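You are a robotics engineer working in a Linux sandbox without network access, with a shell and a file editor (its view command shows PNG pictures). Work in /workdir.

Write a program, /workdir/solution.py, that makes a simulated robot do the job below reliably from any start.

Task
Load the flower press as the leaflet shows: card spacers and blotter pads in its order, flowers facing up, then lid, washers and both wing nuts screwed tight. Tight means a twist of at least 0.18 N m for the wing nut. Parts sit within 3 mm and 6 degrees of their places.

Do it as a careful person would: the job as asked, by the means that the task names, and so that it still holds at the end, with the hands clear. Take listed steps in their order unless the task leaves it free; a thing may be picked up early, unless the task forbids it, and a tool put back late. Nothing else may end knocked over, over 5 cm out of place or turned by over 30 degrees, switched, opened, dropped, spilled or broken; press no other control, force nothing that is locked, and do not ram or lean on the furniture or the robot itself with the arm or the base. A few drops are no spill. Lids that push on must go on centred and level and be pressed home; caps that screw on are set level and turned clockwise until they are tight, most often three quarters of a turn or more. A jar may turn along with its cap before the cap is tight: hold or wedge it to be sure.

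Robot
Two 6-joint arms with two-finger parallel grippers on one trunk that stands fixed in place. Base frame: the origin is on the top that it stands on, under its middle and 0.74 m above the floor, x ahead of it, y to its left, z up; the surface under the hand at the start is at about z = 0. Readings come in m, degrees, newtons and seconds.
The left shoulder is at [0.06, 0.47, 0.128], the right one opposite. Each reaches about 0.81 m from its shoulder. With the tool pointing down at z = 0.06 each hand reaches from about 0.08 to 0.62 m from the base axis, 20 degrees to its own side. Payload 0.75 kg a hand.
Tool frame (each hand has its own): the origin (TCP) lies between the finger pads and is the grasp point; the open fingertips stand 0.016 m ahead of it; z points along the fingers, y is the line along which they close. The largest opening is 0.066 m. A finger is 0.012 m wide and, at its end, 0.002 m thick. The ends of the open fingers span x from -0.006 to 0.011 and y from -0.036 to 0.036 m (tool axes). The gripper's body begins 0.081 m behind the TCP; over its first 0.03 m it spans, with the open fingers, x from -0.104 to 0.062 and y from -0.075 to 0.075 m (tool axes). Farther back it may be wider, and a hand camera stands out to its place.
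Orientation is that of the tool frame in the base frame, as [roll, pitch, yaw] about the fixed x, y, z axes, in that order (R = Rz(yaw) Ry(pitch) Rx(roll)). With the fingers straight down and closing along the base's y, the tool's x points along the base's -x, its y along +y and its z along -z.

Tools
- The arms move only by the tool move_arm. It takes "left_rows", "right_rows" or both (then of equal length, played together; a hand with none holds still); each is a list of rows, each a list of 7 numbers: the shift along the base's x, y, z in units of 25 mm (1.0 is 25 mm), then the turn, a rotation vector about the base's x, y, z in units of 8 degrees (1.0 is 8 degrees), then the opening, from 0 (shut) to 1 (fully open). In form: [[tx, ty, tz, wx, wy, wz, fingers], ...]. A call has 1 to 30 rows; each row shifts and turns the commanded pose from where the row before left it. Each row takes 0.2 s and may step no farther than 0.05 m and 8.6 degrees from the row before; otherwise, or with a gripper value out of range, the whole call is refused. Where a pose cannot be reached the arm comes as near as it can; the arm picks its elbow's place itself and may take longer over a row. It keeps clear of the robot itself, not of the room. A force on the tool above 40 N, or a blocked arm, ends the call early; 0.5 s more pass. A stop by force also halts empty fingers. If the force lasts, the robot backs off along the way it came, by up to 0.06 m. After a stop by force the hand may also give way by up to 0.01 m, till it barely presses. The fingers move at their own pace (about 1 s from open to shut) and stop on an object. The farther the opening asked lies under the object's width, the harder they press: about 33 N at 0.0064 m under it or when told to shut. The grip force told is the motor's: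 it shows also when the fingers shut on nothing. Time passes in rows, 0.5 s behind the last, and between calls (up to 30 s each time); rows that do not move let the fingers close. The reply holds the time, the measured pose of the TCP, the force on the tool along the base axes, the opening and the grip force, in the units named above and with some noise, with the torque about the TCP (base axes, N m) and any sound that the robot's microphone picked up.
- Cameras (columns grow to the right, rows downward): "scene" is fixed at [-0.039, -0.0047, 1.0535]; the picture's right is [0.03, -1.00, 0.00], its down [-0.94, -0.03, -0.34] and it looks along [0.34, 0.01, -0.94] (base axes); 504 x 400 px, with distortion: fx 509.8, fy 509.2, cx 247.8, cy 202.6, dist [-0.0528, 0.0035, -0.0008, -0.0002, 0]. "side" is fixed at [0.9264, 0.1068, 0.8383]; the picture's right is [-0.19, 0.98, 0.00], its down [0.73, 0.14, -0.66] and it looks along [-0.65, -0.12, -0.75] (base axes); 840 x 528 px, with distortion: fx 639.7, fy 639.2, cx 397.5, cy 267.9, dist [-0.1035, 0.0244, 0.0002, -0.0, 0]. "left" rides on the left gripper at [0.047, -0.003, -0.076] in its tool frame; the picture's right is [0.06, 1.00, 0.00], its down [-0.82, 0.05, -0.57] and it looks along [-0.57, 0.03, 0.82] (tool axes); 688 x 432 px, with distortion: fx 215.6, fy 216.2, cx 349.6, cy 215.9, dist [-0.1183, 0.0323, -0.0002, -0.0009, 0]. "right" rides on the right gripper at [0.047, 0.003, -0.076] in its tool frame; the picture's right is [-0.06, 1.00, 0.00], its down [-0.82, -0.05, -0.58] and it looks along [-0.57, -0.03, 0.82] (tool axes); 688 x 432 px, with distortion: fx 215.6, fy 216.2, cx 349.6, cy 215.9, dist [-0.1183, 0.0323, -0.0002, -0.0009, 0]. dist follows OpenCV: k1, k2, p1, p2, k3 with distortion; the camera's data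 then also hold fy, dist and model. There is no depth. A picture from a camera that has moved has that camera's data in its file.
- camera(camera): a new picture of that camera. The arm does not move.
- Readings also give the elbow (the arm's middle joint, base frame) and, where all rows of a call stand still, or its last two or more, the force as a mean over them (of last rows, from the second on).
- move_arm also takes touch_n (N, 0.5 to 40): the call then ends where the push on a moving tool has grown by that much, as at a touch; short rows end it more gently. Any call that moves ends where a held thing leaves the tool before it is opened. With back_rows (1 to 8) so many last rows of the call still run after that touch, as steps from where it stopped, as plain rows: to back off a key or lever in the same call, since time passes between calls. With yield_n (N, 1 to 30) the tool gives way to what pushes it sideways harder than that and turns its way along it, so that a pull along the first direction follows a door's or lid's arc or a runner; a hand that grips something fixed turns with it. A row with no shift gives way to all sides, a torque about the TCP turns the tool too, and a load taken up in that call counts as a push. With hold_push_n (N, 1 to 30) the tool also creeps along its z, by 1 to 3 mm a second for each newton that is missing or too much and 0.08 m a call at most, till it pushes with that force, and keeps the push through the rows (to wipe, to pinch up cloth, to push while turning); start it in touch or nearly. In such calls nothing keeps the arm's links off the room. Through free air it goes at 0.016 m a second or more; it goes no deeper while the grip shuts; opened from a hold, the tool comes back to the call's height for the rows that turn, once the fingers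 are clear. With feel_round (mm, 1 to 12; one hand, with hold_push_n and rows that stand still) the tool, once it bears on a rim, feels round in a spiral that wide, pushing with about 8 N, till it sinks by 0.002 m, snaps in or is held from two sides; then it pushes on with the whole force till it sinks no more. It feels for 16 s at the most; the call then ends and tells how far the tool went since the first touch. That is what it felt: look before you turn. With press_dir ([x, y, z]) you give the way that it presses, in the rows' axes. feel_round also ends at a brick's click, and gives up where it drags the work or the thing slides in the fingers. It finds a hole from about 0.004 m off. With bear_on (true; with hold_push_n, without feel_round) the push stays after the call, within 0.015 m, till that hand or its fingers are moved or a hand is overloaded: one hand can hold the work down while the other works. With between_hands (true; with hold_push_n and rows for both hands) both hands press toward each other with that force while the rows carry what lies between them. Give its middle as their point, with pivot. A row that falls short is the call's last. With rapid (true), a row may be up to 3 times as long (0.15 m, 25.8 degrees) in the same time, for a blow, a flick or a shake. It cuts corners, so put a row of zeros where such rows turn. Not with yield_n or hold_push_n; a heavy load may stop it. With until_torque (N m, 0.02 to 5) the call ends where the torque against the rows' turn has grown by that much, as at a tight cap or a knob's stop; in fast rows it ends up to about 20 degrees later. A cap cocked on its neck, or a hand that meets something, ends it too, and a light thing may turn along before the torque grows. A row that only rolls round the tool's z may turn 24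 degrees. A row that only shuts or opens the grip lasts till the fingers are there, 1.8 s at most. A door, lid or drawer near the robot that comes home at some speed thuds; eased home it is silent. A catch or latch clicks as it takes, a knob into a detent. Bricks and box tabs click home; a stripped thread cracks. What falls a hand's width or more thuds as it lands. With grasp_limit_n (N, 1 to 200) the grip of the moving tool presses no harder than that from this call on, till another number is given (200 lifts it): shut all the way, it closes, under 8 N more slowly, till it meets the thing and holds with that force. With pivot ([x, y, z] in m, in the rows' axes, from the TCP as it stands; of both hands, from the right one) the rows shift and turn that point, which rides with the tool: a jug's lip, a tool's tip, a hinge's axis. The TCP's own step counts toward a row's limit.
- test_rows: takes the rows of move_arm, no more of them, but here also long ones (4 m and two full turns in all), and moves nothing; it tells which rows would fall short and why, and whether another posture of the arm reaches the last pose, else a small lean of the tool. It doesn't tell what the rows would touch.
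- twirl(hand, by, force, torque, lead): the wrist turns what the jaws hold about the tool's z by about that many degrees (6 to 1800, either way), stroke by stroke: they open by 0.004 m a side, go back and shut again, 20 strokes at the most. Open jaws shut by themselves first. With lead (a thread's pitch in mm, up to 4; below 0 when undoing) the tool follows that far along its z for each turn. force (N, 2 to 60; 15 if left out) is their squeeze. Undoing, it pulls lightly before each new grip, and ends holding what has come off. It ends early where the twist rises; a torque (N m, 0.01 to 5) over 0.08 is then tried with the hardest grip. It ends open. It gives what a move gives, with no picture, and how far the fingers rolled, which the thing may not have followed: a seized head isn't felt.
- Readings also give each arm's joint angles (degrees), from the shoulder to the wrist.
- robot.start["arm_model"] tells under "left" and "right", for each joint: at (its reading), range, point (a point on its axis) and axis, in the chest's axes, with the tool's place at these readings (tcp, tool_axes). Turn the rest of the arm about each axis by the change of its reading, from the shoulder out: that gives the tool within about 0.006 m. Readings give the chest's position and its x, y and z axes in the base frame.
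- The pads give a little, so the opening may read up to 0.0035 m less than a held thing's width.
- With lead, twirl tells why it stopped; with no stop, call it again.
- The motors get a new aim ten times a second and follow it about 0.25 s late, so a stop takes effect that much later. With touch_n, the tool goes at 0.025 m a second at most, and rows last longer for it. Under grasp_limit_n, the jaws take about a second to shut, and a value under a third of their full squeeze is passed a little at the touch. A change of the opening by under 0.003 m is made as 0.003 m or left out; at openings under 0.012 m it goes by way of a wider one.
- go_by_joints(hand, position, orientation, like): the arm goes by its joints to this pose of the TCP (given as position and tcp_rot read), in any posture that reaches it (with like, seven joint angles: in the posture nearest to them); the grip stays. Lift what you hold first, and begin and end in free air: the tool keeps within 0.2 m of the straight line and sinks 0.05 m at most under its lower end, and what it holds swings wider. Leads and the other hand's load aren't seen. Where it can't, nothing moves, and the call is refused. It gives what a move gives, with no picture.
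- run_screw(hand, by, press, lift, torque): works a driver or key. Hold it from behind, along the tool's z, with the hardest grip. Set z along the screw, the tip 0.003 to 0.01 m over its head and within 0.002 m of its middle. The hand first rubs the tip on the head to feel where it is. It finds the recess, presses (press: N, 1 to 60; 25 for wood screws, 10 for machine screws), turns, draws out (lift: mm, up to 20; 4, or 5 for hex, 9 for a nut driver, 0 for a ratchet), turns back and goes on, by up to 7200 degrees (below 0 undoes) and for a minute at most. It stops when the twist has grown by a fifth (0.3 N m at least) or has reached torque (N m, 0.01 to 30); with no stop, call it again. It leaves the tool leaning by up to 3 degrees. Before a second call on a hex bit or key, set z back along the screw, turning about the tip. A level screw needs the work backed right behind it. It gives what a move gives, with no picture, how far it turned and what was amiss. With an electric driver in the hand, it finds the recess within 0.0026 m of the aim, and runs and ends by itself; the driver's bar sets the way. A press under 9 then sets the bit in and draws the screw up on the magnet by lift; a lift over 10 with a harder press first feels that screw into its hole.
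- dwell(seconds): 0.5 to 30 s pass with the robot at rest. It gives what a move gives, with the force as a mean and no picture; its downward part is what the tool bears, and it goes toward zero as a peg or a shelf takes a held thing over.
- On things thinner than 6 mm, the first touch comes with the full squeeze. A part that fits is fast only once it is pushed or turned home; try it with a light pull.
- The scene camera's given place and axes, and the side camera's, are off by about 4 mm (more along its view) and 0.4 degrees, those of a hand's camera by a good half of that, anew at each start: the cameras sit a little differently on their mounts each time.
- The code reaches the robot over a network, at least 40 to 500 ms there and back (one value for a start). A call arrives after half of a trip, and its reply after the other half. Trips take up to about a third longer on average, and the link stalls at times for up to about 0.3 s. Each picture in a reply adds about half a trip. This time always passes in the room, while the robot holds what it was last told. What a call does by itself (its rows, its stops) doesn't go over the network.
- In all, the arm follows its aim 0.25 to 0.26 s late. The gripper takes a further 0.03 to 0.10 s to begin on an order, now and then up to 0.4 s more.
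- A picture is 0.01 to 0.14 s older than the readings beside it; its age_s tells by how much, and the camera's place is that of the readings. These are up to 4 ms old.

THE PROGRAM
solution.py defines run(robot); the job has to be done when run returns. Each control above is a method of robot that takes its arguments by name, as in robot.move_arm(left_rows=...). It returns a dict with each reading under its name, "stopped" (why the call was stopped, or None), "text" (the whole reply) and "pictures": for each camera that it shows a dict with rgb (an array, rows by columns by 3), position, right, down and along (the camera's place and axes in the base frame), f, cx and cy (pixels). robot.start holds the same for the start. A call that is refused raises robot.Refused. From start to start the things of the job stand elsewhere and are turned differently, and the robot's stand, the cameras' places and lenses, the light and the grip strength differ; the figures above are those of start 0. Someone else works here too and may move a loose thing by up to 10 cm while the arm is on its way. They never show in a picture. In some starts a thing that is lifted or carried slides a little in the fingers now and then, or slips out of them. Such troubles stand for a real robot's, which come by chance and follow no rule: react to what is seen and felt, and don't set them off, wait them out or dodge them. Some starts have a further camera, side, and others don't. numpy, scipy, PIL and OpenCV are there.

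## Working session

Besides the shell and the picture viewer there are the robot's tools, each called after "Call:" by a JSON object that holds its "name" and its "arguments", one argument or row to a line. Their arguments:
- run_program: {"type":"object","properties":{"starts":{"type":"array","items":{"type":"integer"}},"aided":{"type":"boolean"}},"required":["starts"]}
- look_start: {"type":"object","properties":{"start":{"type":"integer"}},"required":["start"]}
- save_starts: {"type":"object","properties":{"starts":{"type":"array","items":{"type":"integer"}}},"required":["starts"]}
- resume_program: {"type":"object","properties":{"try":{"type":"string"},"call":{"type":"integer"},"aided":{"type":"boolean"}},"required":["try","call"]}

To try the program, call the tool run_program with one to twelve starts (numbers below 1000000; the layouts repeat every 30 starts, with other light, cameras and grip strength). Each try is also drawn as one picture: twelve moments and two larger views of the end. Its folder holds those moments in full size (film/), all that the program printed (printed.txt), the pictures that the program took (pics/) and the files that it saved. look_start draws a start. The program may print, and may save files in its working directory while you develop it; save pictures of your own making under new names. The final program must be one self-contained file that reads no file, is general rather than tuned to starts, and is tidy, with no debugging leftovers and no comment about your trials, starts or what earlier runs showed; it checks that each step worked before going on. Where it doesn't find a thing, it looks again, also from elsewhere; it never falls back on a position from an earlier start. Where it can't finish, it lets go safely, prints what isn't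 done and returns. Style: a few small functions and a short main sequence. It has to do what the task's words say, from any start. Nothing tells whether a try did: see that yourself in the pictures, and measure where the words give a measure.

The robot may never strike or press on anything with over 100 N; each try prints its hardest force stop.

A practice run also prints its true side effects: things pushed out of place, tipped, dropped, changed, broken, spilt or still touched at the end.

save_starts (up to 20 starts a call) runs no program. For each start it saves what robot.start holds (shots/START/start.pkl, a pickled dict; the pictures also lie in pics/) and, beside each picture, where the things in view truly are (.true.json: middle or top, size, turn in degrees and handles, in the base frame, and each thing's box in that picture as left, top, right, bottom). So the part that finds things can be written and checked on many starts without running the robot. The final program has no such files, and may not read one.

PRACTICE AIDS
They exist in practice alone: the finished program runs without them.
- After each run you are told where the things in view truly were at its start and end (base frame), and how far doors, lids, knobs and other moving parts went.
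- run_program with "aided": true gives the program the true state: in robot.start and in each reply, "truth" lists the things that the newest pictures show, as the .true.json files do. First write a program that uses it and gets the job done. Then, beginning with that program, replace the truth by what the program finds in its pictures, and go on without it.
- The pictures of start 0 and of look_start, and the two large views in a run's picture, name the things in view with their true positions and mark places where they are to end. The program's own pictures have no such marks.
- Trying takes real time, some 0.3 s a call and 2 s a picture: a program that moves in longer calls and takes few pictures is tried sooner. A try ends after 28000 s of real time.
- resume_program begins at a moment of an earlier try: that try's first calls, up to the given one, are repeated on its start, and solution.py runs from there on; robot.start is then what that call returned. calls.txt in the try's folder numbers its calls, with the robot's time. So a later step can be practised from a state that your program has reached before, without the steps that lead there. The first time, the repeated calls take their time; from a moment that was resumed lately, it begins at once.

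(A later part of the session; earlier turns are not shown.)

```bash
cd /workdir && awk '/STEP fasten_nut/{c++} c>=2' runs/030_start225/log.txt | sed -e "s/\[(\[/(/; s/np.float64//g" | cut -c1-210 | head -90
```

```text
[529 990] STEP fasten_nut (-1,)
[529 990] studs-base [-1.16  1.29] 4 cal 2.297
[533 999] nuts [array([ 216.24, -133.84,    7.  ])]
[536 1004] nuts [array([ 217.6 , -134.87,    7.  ])]
[536 1004] nut [ 217.35 -135.66    9.16] tilt 74.62 axis -67.3 roll 32.24 fit [0.9 0.9] (0.219, -0.136, 0.01], 33.0, 75), ([0.331, 0.016, 0.085], 128.0, 0)]
[539 1012] nuts [array([ 216.3 , -133.54,    7.  ])]
[539 1012] nut [ 217.21 -135.59    9.34] tilt 74.32 axis -67.89 roll 32.68 fit [0.89 0.9  0.91] (0.219, -0.136, 0.01], 33.0, 75), ([0.331, 0.016, 0.085], 128.0, 0)]
[542 1017] nuts [array([ 216.07, -133.13,    7.  ])]
[542 1017] nut [ 217.08 -135.55    9.44] tilt 73.68 axis -68.4 roll 32.81 fit [0.87 0.89 0.93 0.91] (0.219, -0.136, 0.01], 33.0, 75), ([0.331, 0.016, 0.085], 128.0, 0)]
[542 1017] grasp yaw -237.5 lean 0 opening 0.03927
[547 1026] gripped nut 0.0396 slide [-21.09 -13.43   0.     0.     0.     0.  ]
[550 1032] RESULT (0.207, -0.142, 0.006], 8.0, 98), ([0.331, 0.016, 0.085], 128.0, 0)]
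[554 1042] nuts [array([ 204.49, -140.13,    7.  ])]
[557 1046] nuts [array([ 210.  , -139.03,    7.  ])]
[557 1046] nut [ 205.96 -141.1     6.63] tilt 99.63 axis -78.74 roll 15.31 fit [0.82 0.88] (0.207, -0.142, 0.006], 8.0, 98), ([0.331, 0.016, 0.085], 128.0, 0)]
[561 1057] nuts [array([ 207.71, -140.57,    7.  ])]
[561 1057] nut [ 205.91 -141.11    6.48] tilt 97.62 axis -79.31 roll 15.25 fit [0.82 0.89 0.92] (0.207, -0.142, 0.006], 8.0, 98), ([0.331, 0.016, 0.085], 128.0, 0)]
[564 1062] nuts [array([ 207.78, -140.6 ,    7.  ])]
[564 1062] nut [ 205.82 -141.15    6.39] tilt 97.28 axis -79.29 roll 14.86 fit [0.82 0.89 0.93 0.92] (0.207, -0.142, 0.006], 8.0, 98), ([0.331, 0.016, 0.085], 128.0, 0)]
[564 1062] grasp yaw -171.2 lean 8.538e-07 opening 0.02815
[567 1068] gripped nut 0.0163 slide [-20.   0.   0.   0.   0.   0.]
[570 1074] RESULT (0.201, -0.144, 0.006], -23.0, 98), ([0.331, 0.016, 0.085], 128.0, 0)]
[574 1088] nuts [array([ 200.31, -143.37,    7.  ])]
[577 1092] nuts [array([ 204.96, -143.73,    7.  ])]
[577 1092] nut [ 199.62 -143.61    6.34] tilt 96.22 axis -112.5 roll 13.43 fit [0.92 0.92] (0.201, -0.144, 0.006], -23.0, 98), ([0.331, 0.016, 0.085], 128.0, 0)]
[580 1102] nuts [array([ 201.25, -144.12,    7.  ])]
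[580 1102] nut [ 199.57 -143.69    6.42] tilt 95.52 axis -112 roll 13.36 fit [0.91 0.92 0.92] (0.201, -0.144, 0.006], -23.0, 98), ([0.331, 0.016, 0.085], 128.0, 0)]
[583 1106] nuts [array([ 201.26, -144.06,    7.  ])]
[583 1106] nut [ 199.46 -143.66    6.33] tilt 96.09 axis -111.7 roll 13.39 fit [0.91 0.93 0.93 0.91] (0.201, -0.144, 0.006], -23.0, 98), ([0.331, 0.016, 0.085], 128.0, 0)]
[583 1106] grasp yaw -203.2 lean 1.909e-06 opening 0.02801
[586 1113] gripped nut 0.0148 slide [-14.34  11.85   0.    -0.    -0.   785.4 ]
[589 1120] RESULT (0.198, -0.136, 0.006], -39.0, 98), ([0.331, 0.016, 0.085], 128.0, 0)]
[593 1135] nuts [array([ 196.82, -134.54,    7.  ])]
[596 1139] nuts [array([ 195.83, -134.27,    7.  ])]
[596 1139] nut [ 196.59 -135.19    6.21] tilt 95.96 axis -129.5 roll -15.58 fit [0.9  0.89] (0.198, -0.136, 0.006], -39.0, 98), ([0.331, 0.016, 0.085], 128.0, 0)]
[600 1151] nuts [array([ 197.33, -134.61,    7.  ])]
[600 1151] nut [ 196.62 -135.39    6.28] tilt 95.9 axis -130.4 roll -14.78 fit [0.89 0.89 0.9 ] (0.198, -0.136, 0.006], -39.0, 98), ([0.331, 0.016, 0.085], 128.0, 0)]
[603 1156] nuts [array([ 197.13, -134.7 ,    7.  ])]
[603 1156] nut [ 196.57 -135.54    6.46] tilt 95.13 axis -130.6 roll -14.54 fit [0.88 0.89 0.91 0.89] (0.198, -0.136, 0.006], -39.0, 98), ([0.331, 0.016, 0.085], 128.0, 0)]
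[603 1156] grasp yaw -129.3 lean 5.135 opening 0.04214
[608 1165] gripped nut 0.0325 [-1.71 -3.46 -0.55 -9.66  5.15  2.75] [-0.6 -0.7  9.6]
[611 1169] in hand 0.9384 [-0.13  0.04 -0.01 -1.05 -1.38 16.1 ]
[611 1169] holding [10.18  0.12 10.53] tilt 89.39 (0.199, -0.133, 0.116], -39.0, 98), ([0.331, 0.016, 0.085], 128.0, 0)]
[611 1169] set down [328.83 -82.69  71.2 ] lean 72 nut 17.39 [  34.86   19.1   125.16  108.09   55.74 -150.51]
[612 1173] STOP move_arm stopped in row 13 (right hand): the held thing left the tool; the commanded pose is now the measured one
[612 1173] SOUND thud
[612 1173] SETBACK fasten_nut (-1,) stopped in row 13 (right hand): the held thing left the tool
[619 1181] nuts []
[623 1193] nuts [array([ 291.16, -105.59,   19.  ])]
[626 1198] nuts [array([ 291.7 , -104.15,   19.  ])]
[629 1202] nuts [array([ 292.02, -105.19,   19.  ])]
[629 1202] nut [ 294.66 -106.3    18.5 ] tilt 98.31 axis 6.554 roll 15.32 fit [0.93 0.91] (0.295, -0.107, 0.018], -89.0, 98), ([0.331, 0.016, 0.085], 128.0, 0)]
[633 1216] nuts [array([ 292.65, -106.49,   19.  ])]
[633 1216] nut [ 294.39 -106.26   18.5 ] tilt 96.93 axis 5.487 roll 15.67 fit [0.92 0.92 0.91] (0.295, -0.107, 0.018], -89.0, 98), ([0.331, 0.016, 0.085], 128.0, 0)]
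[636 1223] nuts [array([ 292.65, -106.49,   19.  ])]
[636 1223] nut [ 294.25 -106.08   18.66] tilt 96.88 axis 3.441 roll 16.05 fit [0.93 0.91 0.92 0.9 ] (0.295, -0.107, 0.018], -89.0, 98), ([0.331, 0.016, 0.085], 128.0, 0)]
[636 1223] grasp yaw -180.4 lean 22 opening 0.04037
[642 1234] gripped nut 0.0257 [-1.79 -1.29  0.48 -2.13  5.52 -6.52] [0.3 1.1 2.1]
[642 1234] SETBACK fasten_nut (-1,) the fingers have missed the wing nut
[650 1244] nuts [array([ 292.95, -108.55,   19.  ])]
[654 1260] nuts [array([ 292.79, -107.79,   19.  ])]
[657 1265] nuts [array([ 290.78, -108.09,   19.  ])]
[657 1265] nut [ 294.01 -107.83   18.14] tilt 97.1 axis -1.341 roll 14.5 fit [0.93 0.9 ] (0.295, -0.109, 0.018], -93.0, 98), ([0.331, 0.016, 0.085], 129.0, 0)]
[661 1282] nuts [array([ 291.53, -108.27,   19.  ])]
[661 1282] nut [ 293.88 -108.19   18.04] tilt 98.09 axis 0.989 roll 13.56 fit [0.9  0.9  0.87] (0.295, -0.109, 0.018], -93.0, 98), ([0.331, 0.016, 0.085], 129.0, 0)]
[664 1288] nuts [array([ 291.53, -108.27,   19.  ])]
[664 1288] nut [ 293.82 -108.29   18.05] tilt 98.38 axis 1.027 roll 12.69 fit [0.9  0.9  0.88 0.91] (0.295, -0.109, 0.018], -93.0, 98), ([0.331, 0.016, 0.085], 129.0, 0)]
[664 1288] grasp yaw -184.3 lean 30 opening 0.04042
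[669 1297] gripped nut 0.0253 [-0.19 -0.62  1.68  1.86  3.21 -5.86] [-0.8  2.   5.5]
[669 1297] SETBACK fasten_nut (-1,) the fingers have missed the wing nut
[677 1308] nuts [array([ 292.38, -107.05,   19.  ])]
[681 1324] nuts [array([ 293.58, -106.86,   19.  ])]
[684 1329] nuts [array([ 292.42, -106.71,   19.  ])]
[684 1329] nut [ 295.22 -106.64   18.24] tilt 96.65 axis -3.671 roll 13.6 fit [0.93 0.9 ] (0.296, -0.108, 0.018], -95.0, 98), ([0.331, 0.016, 0.085], 129.0, 0)]
[684 1329] SETBACK fasten_nut (-1,) there is no room to grasp a wing nut
[692 1342] nuts [array([ 291.97, -106.69,   19.  ])]
[695 1348] nuts [array([ 293.12, -106.17,   19.  ])]
[699 1363] nuts [array([ 291.82, -107.15,   19.  ])]
[699 1363] nut [ 295.23 -106.53   17.93] tilt 99 axis -4.443 roll -10.31 fit [0.89 0.87] (0.296, -0.108, 0.018], -95.0, 98), ([0.331, 0.016, 0.085], 129.0, 0)]
[702 1370] nuts [array([ 292.87, -108.09,   19.  ])]
[702 1370] nut [ 295.16 -106.66   18.03] tilt 98.54 axis -4.503 roll -10.5 fit [0.89 0.88 0.87] (0.296, -0.108, 0.018], -95.0, 98), ([0.331, 0.016, 0.085], 129.0, 0)]
[705 1376] nuts [array([ 292.87, -108.09,   19.  ])]
[705 1376] nut [ 295.15 -106.71   18.07] tilt 98.58 axis -4.439 roll -8.145 fit [0.9  0.88 0.87 0.92] (0.296, -0.108, 0.018], -95.0, 98), ([0.331, 0.016, 0.085], 129.0, 0)]
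[705 1376] grasp yaw -186.6 lean 30 opening 0.04284
[713 1388] gripped nut 0.0253 [-0.26 -2.16  0.7  -5.05  5.75 -3.61] [-0.4 -2.   2.3]
[713 1388] SETBACK fasten_nut (-1,) the fingers have missed the wing nut
[721 1399] nuts [array([ 292.31, -109.06,   19.  ])]
[725 1416] nuts [array([ 290.92, -107.18,   19.  ])]
[728 1420] nuts [array([ 292.32, -108.52,   19.  ])]
[728 1420] nut [ 295.19 -107.74   18.34] tilt 97.31 axis -8.019 roll 15.17 fit [0.89 0.91] (0.295, -0.109, 0.018], -98.0, 98), ([0.331, 0.016, 0.085], 129.0, 0)]
```

```bash
cd /workdir && cat an/pics.py; cat src/e_room.py; ls runs/030_start225/pics | tail -50 | tr '\n' ' '; cat src/a_base.py
```

```text
exec(open('/workdir/an/load.py').read())
# pics.py crop(x0,y0,x1,y1)|full scale cols run:n,n,.. ...
box=[0,0,688,432] if sys.argv[1]=='full' else list(map(int,sys.argv[1].split(','))); s=float(sys.argv[2]); ims=[]
for spec in sys.argv[4:]:
    run,ns=spec.split(':'); m=viewmap('runs/'+run)
    if '-' in ns: a,b=map(int,ns.split('-')); ns=[n for n in m if a<=n<=b]
    else: ns=map(int,ns.split(','))
    for n in ns:
        im=np.array(Image.open(m[n][0]).convert('RGB'))[box[1]:box[3],box[0]:box[2]]
        im=cv2.resize(im,None,fx=s,fy=s,interpolation=cv2.INTER_CUBIC); cv2.putText(im,f'{run[9:]}:{n}',(2,12),0,.45,(255,0,255),1); ims.append(im)
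sheet(ims,int(sys.argv[3]),'/workdir/m.png')

# ---------------------------------------------------------------- room for the hand

def board_pose(world):
    return world.stack[0].pose @ pose(BOARD_AHEAD * X)


def ground(world, point):
    """The height of the stack, the board or the table, whichever is under the point."""
    for T, size, top in ((world.studs.pose, PLATE_SIZE, world.top()), (board_pose(world), BOARD_SIZE, BOARD_TOP)):
        if np.all(np.abs(carry(inverse(T), point)[:2]) < np.array(size) / 2):
            return top
    return 0.0


def obstacles(world, nuts, wanted=None):
    """What stands on the table, as rounded blocks: pose, half width and length, radius, height."""
    board, press = board_pose(world), world.studs.pose
    blocks = [(pose(), (2, 2), 0, 0.0), (board, np.array(BOARD_SIZE) / 2, 0, BOARD_TOP),
              (press, np.array(PLATE_SIZE) / 2, 0.001, world.top()), (pose(), (0, 0), 0.045, 1.0)]
    for side in (-1, 1):
        blocks += [(board @ pose(side * y * Y), (BOARD_SIZE[0] / 2, 0.004), 0, RACK_TOP) for y in RAILS_AT]
        blocks += [(board @ pose([0.08, side * 0.044, 0]), (0.072, 0.004), 0, RACK_TOP)]
        blocks += [(board @ pose([0.03, side * 0.147, 0]), (0, 0), 0.008, RACK_TOP)]
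        blocks += [(press @ pose(side * 0.082 * Y), (0.034, 0.012), 0, RACK_TOP + 0.002)]
        radius, rise = (0.017, 0.01) if side in world.fastened else (0.004, 0)
        blocks += [(pose(world.stud(side)), (0, 0), radius, STUD_TOP + rise)]
    for part in world.present:
        if part.kind in NAMES and part not in (wanted, *world.stack):
            half = (0, 0) if part.kind == "washer" else np.array(PLATE_SIZE) / 2
            blocks += [(part.pose, half, WASHER_RADIUS * (part.kind == "washer"), part.pose[2, 3])]
    for arm in world.arms:
        blocks += [(pose(arm.points[0]), (0, 0), 0.055, 0.2), (pose(arm.points[0]), (0, 0), 0.095, 0.025)]
    return blocks + [(pose(place), (0, 0), 0.017, place[2] + 0.008) for place in nuts]


@cache
def hand_points(opening):
    """Points on the fingers, the gripper's body and its camera."""
    fingers = [[PAD_MIDDLE + a * (0.0055 + 0.3 * d), b * min(opening / 2 + c * (0.002 + 0.45 * d), 0.075), FINGERTIP - d]
               for d in np.arange(0, 0.1, 0.004) for a in (-1, 0, 1) for b in (-1, 1) for c in (0, 1)]
    body = [[x, y, z] for x in np.linspace(-0.104, 0.062, 17) for y in np.linspace(-0.075, 0.075, 16)
            for z in (-0.081, -0.111)]
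    camera = [[x, y, z] for x, z in ((0.045, -0.07), (0.066, -0.062), (0.073, -0.072), (0.08, -0.083))
              for y in np.linspace(-0.022, 0.022, 5)]
    return np.array(fingers + body + camera)


def clear(blocks, T, points):
    """Whether the hand's points keep off the blocks; the fingertips alone may touch a top."""
    margins = 0.06 * (FINGERTIP - points[:, 2])
    points = carry(T, points)
    for where, half, radius, top in blocks:
        beside = np.linalg.norm(np.maximum(np.abs(carry(inverse(where), points)[:, :2]) - half, 0), axis=1)
        if np.any((beside < radius + margins + 0.002) & (points[:, 2] < top + margins - 0.0015)):
            return False
    return True
717_right.json 717_right.png 722_right.json 722_right.png 725_right.json 725_right.png 738_right.json 738_right.png 742_right.json 742_right.png 745_right.json 745_right.png 753_right.json 753_right.png 757_right.json 757_right.png 761_right.json 761_right.png 764_right.json 764_right.png 767_right.json 767_right.png 783_right.json 783_right.png 787_right.json 787_right.png 791_right.json 791_right.png 795_right.json 795_right.png 798_right.json 798_right.png 806_right.json 806_right.png 810_right.json 810_right.png 813_right.json 813_right.png 821_right.json 821_right.png 825_right.json 825_right.png 828_right.json 828_right.png 833_right.json 833_right.png 836_right.json 836_right.png 849_right.json 849_right.png """Load the flower press: spacers and pads in the leaflet's order, lid, washers, wing nuts.

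The hand cameras find the parts and, in the same filter, calibrate the arms. Every part is
measured again in the fingers before it is set on the studs.
"""
from contextlib import suppress
from functools import cache
from itertools import islice, product

import cv2
import numpy as np
from scipy.linalg import block_diag
from scipy.ndimage import binary_fill_holes
from scipy.optimize import least_squares
from scipy.spatial.transform import Rotation

# Sizes of the kit (m).
BOARD_SIZE, BOARD_TOP, BOARD_AHEAD, RAILS_AT = (0.31, 0.84), 0.012, 0.05, (0.246, 0.334)
PLATE_SIZE, HOLE_AT, HOLE_RADIUS = (0.048, 0.17), 0.07, 0.004
RACK_TOP, BASE_TOP, STUD_TOP = 0.020, 0.026, 0.085
WASHER_RADIUS, WASHER_BORE = 0.011, 0.0033
HUB = [(0.0074, 0.0), (0.0056, 0.0087)]
WING = np.array([(5.6, 1.4), (12, 4), (16.7, 10.4), (16.8, 15.3), (14, 18.2), (11.3, 18), (8.8, 15.5),
                 (4.5, 7.6)]) / 1000
WING_HALF, NUT_SPAN = 0.0012, 0.0335
NUT_MIDDLE, NUT_GRIP = np.array([0, 0, 0.009]), np.array([0, 0, 0.0128])
NUT_RESTS = [(115, 0), (98, 15), (98, -15), (80, 35), (80, -35), (0, 0)]
STOCK = {"base": 1, "lid": 1, "pink": 1, "blue": 1, "yellow": 1, "green": 1, "washer": 2, "card": 5}
NAMES = {"base": "press base", "lid": "lid", "card": "card spacer", "washer": "washer",
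         **{colour: colour + " blotter pad" for colour in ("pink", "blue", "yellow", "green")}}
THICKNESS = {"card": 0.004, "washer": 0.004, "lid": 0.010, "base": 0.014, "pad": 0.0038}

# Colours relative to the board's, as log(red/green) and log(blue/green): in plain light, and paled by
# glare; then the brightness, as log(green).
PALETTE = {
    "card": ((0.46, -0.52), (0.40, -0.46), 0.0), "pink": ((0.50, 0.14), (0.29, 0.06), 0.35),
    "blue": ((-0.27, 0.21), (-0.22, 0.02), 0.5), "yellow": ((0.16, -0.88), (0.03, -0.54), 0.72),
    "green": ((-0.23, -0.40), (-0.18, -0.32), 0.57), "wood": ((0.24, -0.44), (0.10, -0.34), 0.54),
    "table": ((0.12, -0.22), (0.06, -0.17), 0.49), "white": ((0.09, -0.10), (0.0, -0.03), 0.75),
    "board": ((0.0, 0.0), (0.01, -0.01), 0.0),
}

# The gripper (m) and the joints (rad).
FULL_OPENING, FINGERTIP, PAD_MIDDLE = 0.066, 0.016, 0.003
FRICTION = np.radians([0.20, 0.65, 0.30, 0.10, 0.10, 0.20])
SAG = np.radians([0.0, -0.11, -0.095, 0.0, 0.0, 0.0])
JOINT_ROOM = np.radians([(-62, 75.5), (-100, 67), (20, 158), (-172, 172), (15, 123), (-170, 170)])
TRAVEL, EMPTY, WIDE, NARROW, CAGE = 0.125, 0.004, 0.046, 0.019, 0.0145
WRIST_END, WING_PLAY, WRIST_FRICTION, PITCH, TIGHT, TRIES = 160, 41, 0.05, 0.001, 0.18, 8
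X, Y, Z = np.eye(3)

ORDER = ["card", "pink", "card", "blue", "card", "yellow", "card", "green", "card", "lid"]
# Where a hand looks from: ahead of the press, beside it on its own side, height, yaw, tilt.
LOOKOUTS = [(0.06, 0.15, 0.21, 90, 35), (0.02, 0.15, 0.19, 120, 35), (0.11, 0.15, 0.19, 90, 33),
            (0.12, 0.27, 0.15, 90, 20), (0.02, 0.29, 0.20, 0, 15), (0.02, 0.15, 0.20, -60, 15),
            (-0.05, 0.05, 0.16, 20, 5)]
MORE_LOOKOUTS = [(0.02, 0.12, 0.22, 60, 20), (0.06, 0.06, 0.17, 90, 22), (0.14, 0.29, 0.13, 90, 25),
                 (0.05, 0.42, 0.20, 90, 33), (-0.12, 0.20, 0.17, 90, 10), (-0.07, 0.12, 0.15, -20, 5),
                 (0.03, 0.36, 0.16, -60, 15)]
NUT_LOOKOUTS = [(-0.04, 0.07, 0.16, 20, 5), (-0.02, 0.24, 0.17, -20, 12), (0.06, 0.10, 0.17, 90, 15),
                (0.08, 0.30, 0.15, 90, 15), (-0.12, 0.20, 0.17, 90, 10)]


class Failed(Exception):
    """A step that could not be done."""


# ---------------------------------------------------------------- poses

def pose(position=(0, 0, 0), rotation=np.eye(3)):
    T = np.eye(4)
    T[:3, :3], T[:3, 3] = rotation, position
    return T


def inverse(T):
    return pose(-T[:3, :3].T @ T[:3, 3], T[:3, :3].T)


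def carry(T, points):
    return np.asarray(points) @ T[:3, :3].T + T[:3, 3]


def twist(x):
    """The pose for a shift and a rotation vector."""
    return pose(x[:3], cv2.Rodrigues(np.array(x[3:], float))[0])


def untwist(T):
    return np.r_[T[:3, 3], Rotation.from_matrix(T[:3, :3]).as_rotvec()]


def gap(goal, T):
    """Shift and rotation vector that lead from T to goal, in the base's axes."""
    return np.r_[goal[:3, 3] - T[:3, 3], Rotation.from_matrix(goal[:3, :3] @ T[:3, :3].T).as_rotvec()]


def adjoint(T):
    """Turns a small twist in the frame T into one in the frame that T is given in."""
    R, p = T[:3, :3], T[:3, 3]
    return np.block([[R, np.cross(p, R.T).T], [np.zeros((3, 3)), R]])


def turn(axis, degrees):
    return twist(np.r_[0, 0, 0, np.radians(degrees) * np.asarray(axis, float)])


def shifted(T, shift):
    return pose(shift) @ T


def at_height(T, height):
    return shifted(T, (height - T[2, 3]) * Z)


def downward(position, yaw=0.0, tilt=0.0):
    """A tool pose pointing down; a positive tilt brings the camera over the fingertips."""
    return pose(position) @ turn(Z, yaw) @ turn(Y, 180 + tilt)


def facing(T, yaw):
    """The tool's pose, swung about the vertical till it has this yaw."""
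    return pose(T[:3, 3]) @ turn(Z, yaw + 90 - heading(T[:3, 1])) @ pose(rotation=T[:3, :3])


def heading(vector):
    return np.degrees(np.arctan2(vector[1], vector[0]))


def slant(T):
    """The angle between a frame's z axis and the vertical."""
    return np.degrees(np.arccos(np.clip(T[2, 2], -1, 1)))


def wrap(degrees, period=360):
    return (degrees + period / 2) % period - period / 2


def unit(v):
    return v / (np.linalg.norm(v, axis=-1, keepdims=True) + 1e-12)


def pad(depth):
    """The frame between the pads, that far behind the fingertips."""
    return pose([PAD_MIDDLE, 0, FINGERTIP - depth])


def thickness(kind):
    return THICKNESS.get(kind, THICKNESS["pad"])


def stored_height(kind):
    """The height of a part's top face where the kit holds it ready."""
    return BASE_TOP if kind == "base" else RACK_TOP + thickness(kind)
```

```bash
cd /workdir && python3 an/pics.py full 0.75 2 030_start225:623,629,636,664 && grep -n "^\[4[0-9][0-9] \|^\[5[0-4][0-9] " runs/030_start235/log.txt | sed -e "s/\[(\[/(/; s/np.float64//g; s/^[0-9]*://" | grep -v "nuts \[" | cut -c1-200 | head -60
```

```text
[404 668] nut [163.05 -58.79   7.7 ] tilt 91.31 axis 49.86 roll -22.83 fit [0.88 0.91] (0.219, 0.071, 0.017], 155.0, 115), ([0.161, -0.059, 0.008], 140.0, 84)]
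[408 682] nut [163.33 -58.93   7.98] tilt 84.33 axis 54.19 roll -25.48 fit [0.89 0.89 0.94] (0.219, 0.071, 0.017], 155.0, 115), ([0.161, -0.059, 0.008], 140.0, 84)]
[412 694] nut [163.35 -58.91   7.96] tilt 85.12 axis 53.86 roll -24.84 fit [0.9  0.89 0.94 0.92] (0.219, 0.071, 0.017], 155.0, 115), ([0.161, -0.059, 0.008], 140.0, 84)]
[412 694] grasp yaw 31.6 lean 8 opening 0.04028
[418 705] gripped nut 0.0409 slide [-19.59  15.53   0.     0.     0.     0.  ]
[420 708] SETBACK fasten_nut (-1,) the right hand cannot reach [ 0.15 -0.04  0.12]
[434 736] nut [159.75 -55.84   6.69] tilt 94.4 axis 64.65 roll -12.34 fit [0.9  0.89] (0.219, 0.071, 0.017], 155.0, 115), ([0.157, -0.056, 0.006], 155.0, 98)]
[437 746] nut [159.62 -56.     6.73] tilt 93.7 axis 64.12 roll -13.22 fit [0.91 0.88 0.89] (0.219, 0.071, 0.017], 155.0, 115), ([0.157, -0.056, 0.006], 155.0, 98)]
[440 752] nut [159.57 -56.09   6.6 ] tilt 94.02 axis 63.68 roll -13.45 fit [0.91 0.87 0.91 0.89] (0.219, 0.071, 0.017], 155.0, 115), ([0.157, -0.056, 0.006], 155.0, 98)]
[440 752] grasp yaw -191.2 lean 15 opening 0.0318
[444 761] gripped nut 0.0149 slide [ -15.12  -13.71    0.     -0.     -0.   -785.4 ]
[446 766] SETBACK fasten_nut (-1,) the right hand cannot reach [ 0.14 -0.07  0.12]
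[461 799] nut [151.58 -69.51   6.38] tilt 95.77 axis 57.16 roll -13.73 fit [0.93 0.86] (0.219, 0.071, 0.017], 155.0, 115), ([0.149, -0.07, 0.006], 148.0, 98)]
[464 807] nut [151.66 -69.55   6.26] tilt 96.43 axis 56.84 roll -13.93 fit [0.93 0.86 0.92] (0.219, 0.071, 0.017], 155.0, 115), ([0.149, -0.07, 0.006], 148.0, 98)]
[467 812] nut [151.69 -69.59   6.35] tilt 95.96 axis 57.23 roll -13.07 fit [0.92 0.86 0.92 0.93] (0.219, 0.071, 0.017], 155.0, 115), ([0.149, -0.07, 0.006], 148.0, 98)]
[467 812] grasp yaw -31.39 lean 8 opening 0.02799
[470 819] STOP move_arm stopped in row 2 (right hand): the held thing left the tool; the commanded pose is now the measured one
[470 819] gripped nut 0.0133 slide [  -3.14   17.92    0.      0.     -0.   -785.4 ]
[473 826] RESULT (0.219, 0.071, 0.017], 155.0, 115), ([0.162, -0.047, 0.006], 103.0, 98)]
[480 840] nut [165.49 -47.2    6.38] tilt 98.19 axis 12.93 roll 15.36 fit [0.88 0.79] (0.219, 0.071, 0.017], 155.0, 115), ([0.162, -0.047, 0.006], 103.0, 98)]
[484 853] nut [165.35 -47.29   6.63] tilt 98.63 axis 12.52 roll 16.1 fit [0.88 0.78 0.86] (0.219, 0.071, 0.017], 155.0, 115), ([0.162, -0.047, 0.006], 103.0, 98)]
[487 858] nut [165.27 -47.39   6.66] tilt 98.48 axis 11.92 roll 16.35 fit [0.87 0.77 0.87 0.84] (0.219, 0.071, 0.017], 155.0, 115), ([0.162, -0.047, 0.006], 103.0, 98)]
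[487 858] grasp yaw -169.7 lean 15 opening 0.04085
[494 869] gripped nut 0.026 [ 0.14 -0.72 -0.55  4.47  0.62  1.67] [0.8 0.4 4.6]
[494 869] SETBACK fasten_nut (-1,) the fingers have missed the wing nut
[509 900] nut [221.94  71.36  16.7 ] tilt 114.1 axis 64.28 roll -0.03829 fit [0.79 0.78] (0.219, 0.071, 0.017], 155.0, 115), ([0.162, -0.05, 0.006], 100.0, 98)]
[512 908] nut [222.27  71.34  16.79] tilt 113.1 axis 66.74 roll 1.017 fit [0.79 0.78 0.89] (0.219, 0.071, 0.017], 155.0, 115), ([0.162, -0.05, 0.006], 100.0, 98)]
[515 913] nut [222.37  71.29  16.82] tilt 112.4 axis 67.45 roll 1.658 fit [0.79 0.78 0.9  0.94] (0.219, 0.071, 0.017], 155.0, 115), ([0.162, -0.05, 0.006], 100.0, 98)]
[515 913] grasp yaw -23.23 lean 8 opening 0.02903
[521 923] gripped nut 0.0152 slide [ -15.27   14.17    0.     -0.     -0.   -785.4 ]
[524 930] RESULT (0.214, 0.083, 0.018], 158.0, 98), ([0.162, -0.05, 0.006], 100.0, 98)]
[530 944] nut [165.28 -49.92   6.23] tilt 97.69 axis 10.05 roll 15.21 fit [0.88 0.82] (0.214, 0.083, 0.018], 158.0, 98), ([0.162, -0.05, 0.006], 100.0, 98)]
[534 957] nut [165.21 -50.01   6.1 ] tilt 97.51 axis 9.065 roll 15.17 fit [0.88 0.82 0.87] (0.214, 0.083, 0.018], 158.0, 98), ([0.162, -0.05, 0.006], 100.0, 98)]
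[537 962] nut [165.13 -50.09   6.14] tilt 97.66 axis 8.678 roll 15.18 fit [0.88 0.81 0.88 0.85] (0.214, 0.083, 0.018], 158.0, 98), ([0.162, -0.05, 0.006], 100.0, 98)]
[537 962] grasp yaw -172.6 lean 15 opening 0.04103
[542 972] gripped nut 0.0273 [ 0.09 -0.55  0.05  1.6   0.41  1.25] [-0.2  1.7  6. ]
[542 972] SETBACK fasten_nut (-1,) the fingers have missed the wing nut
```

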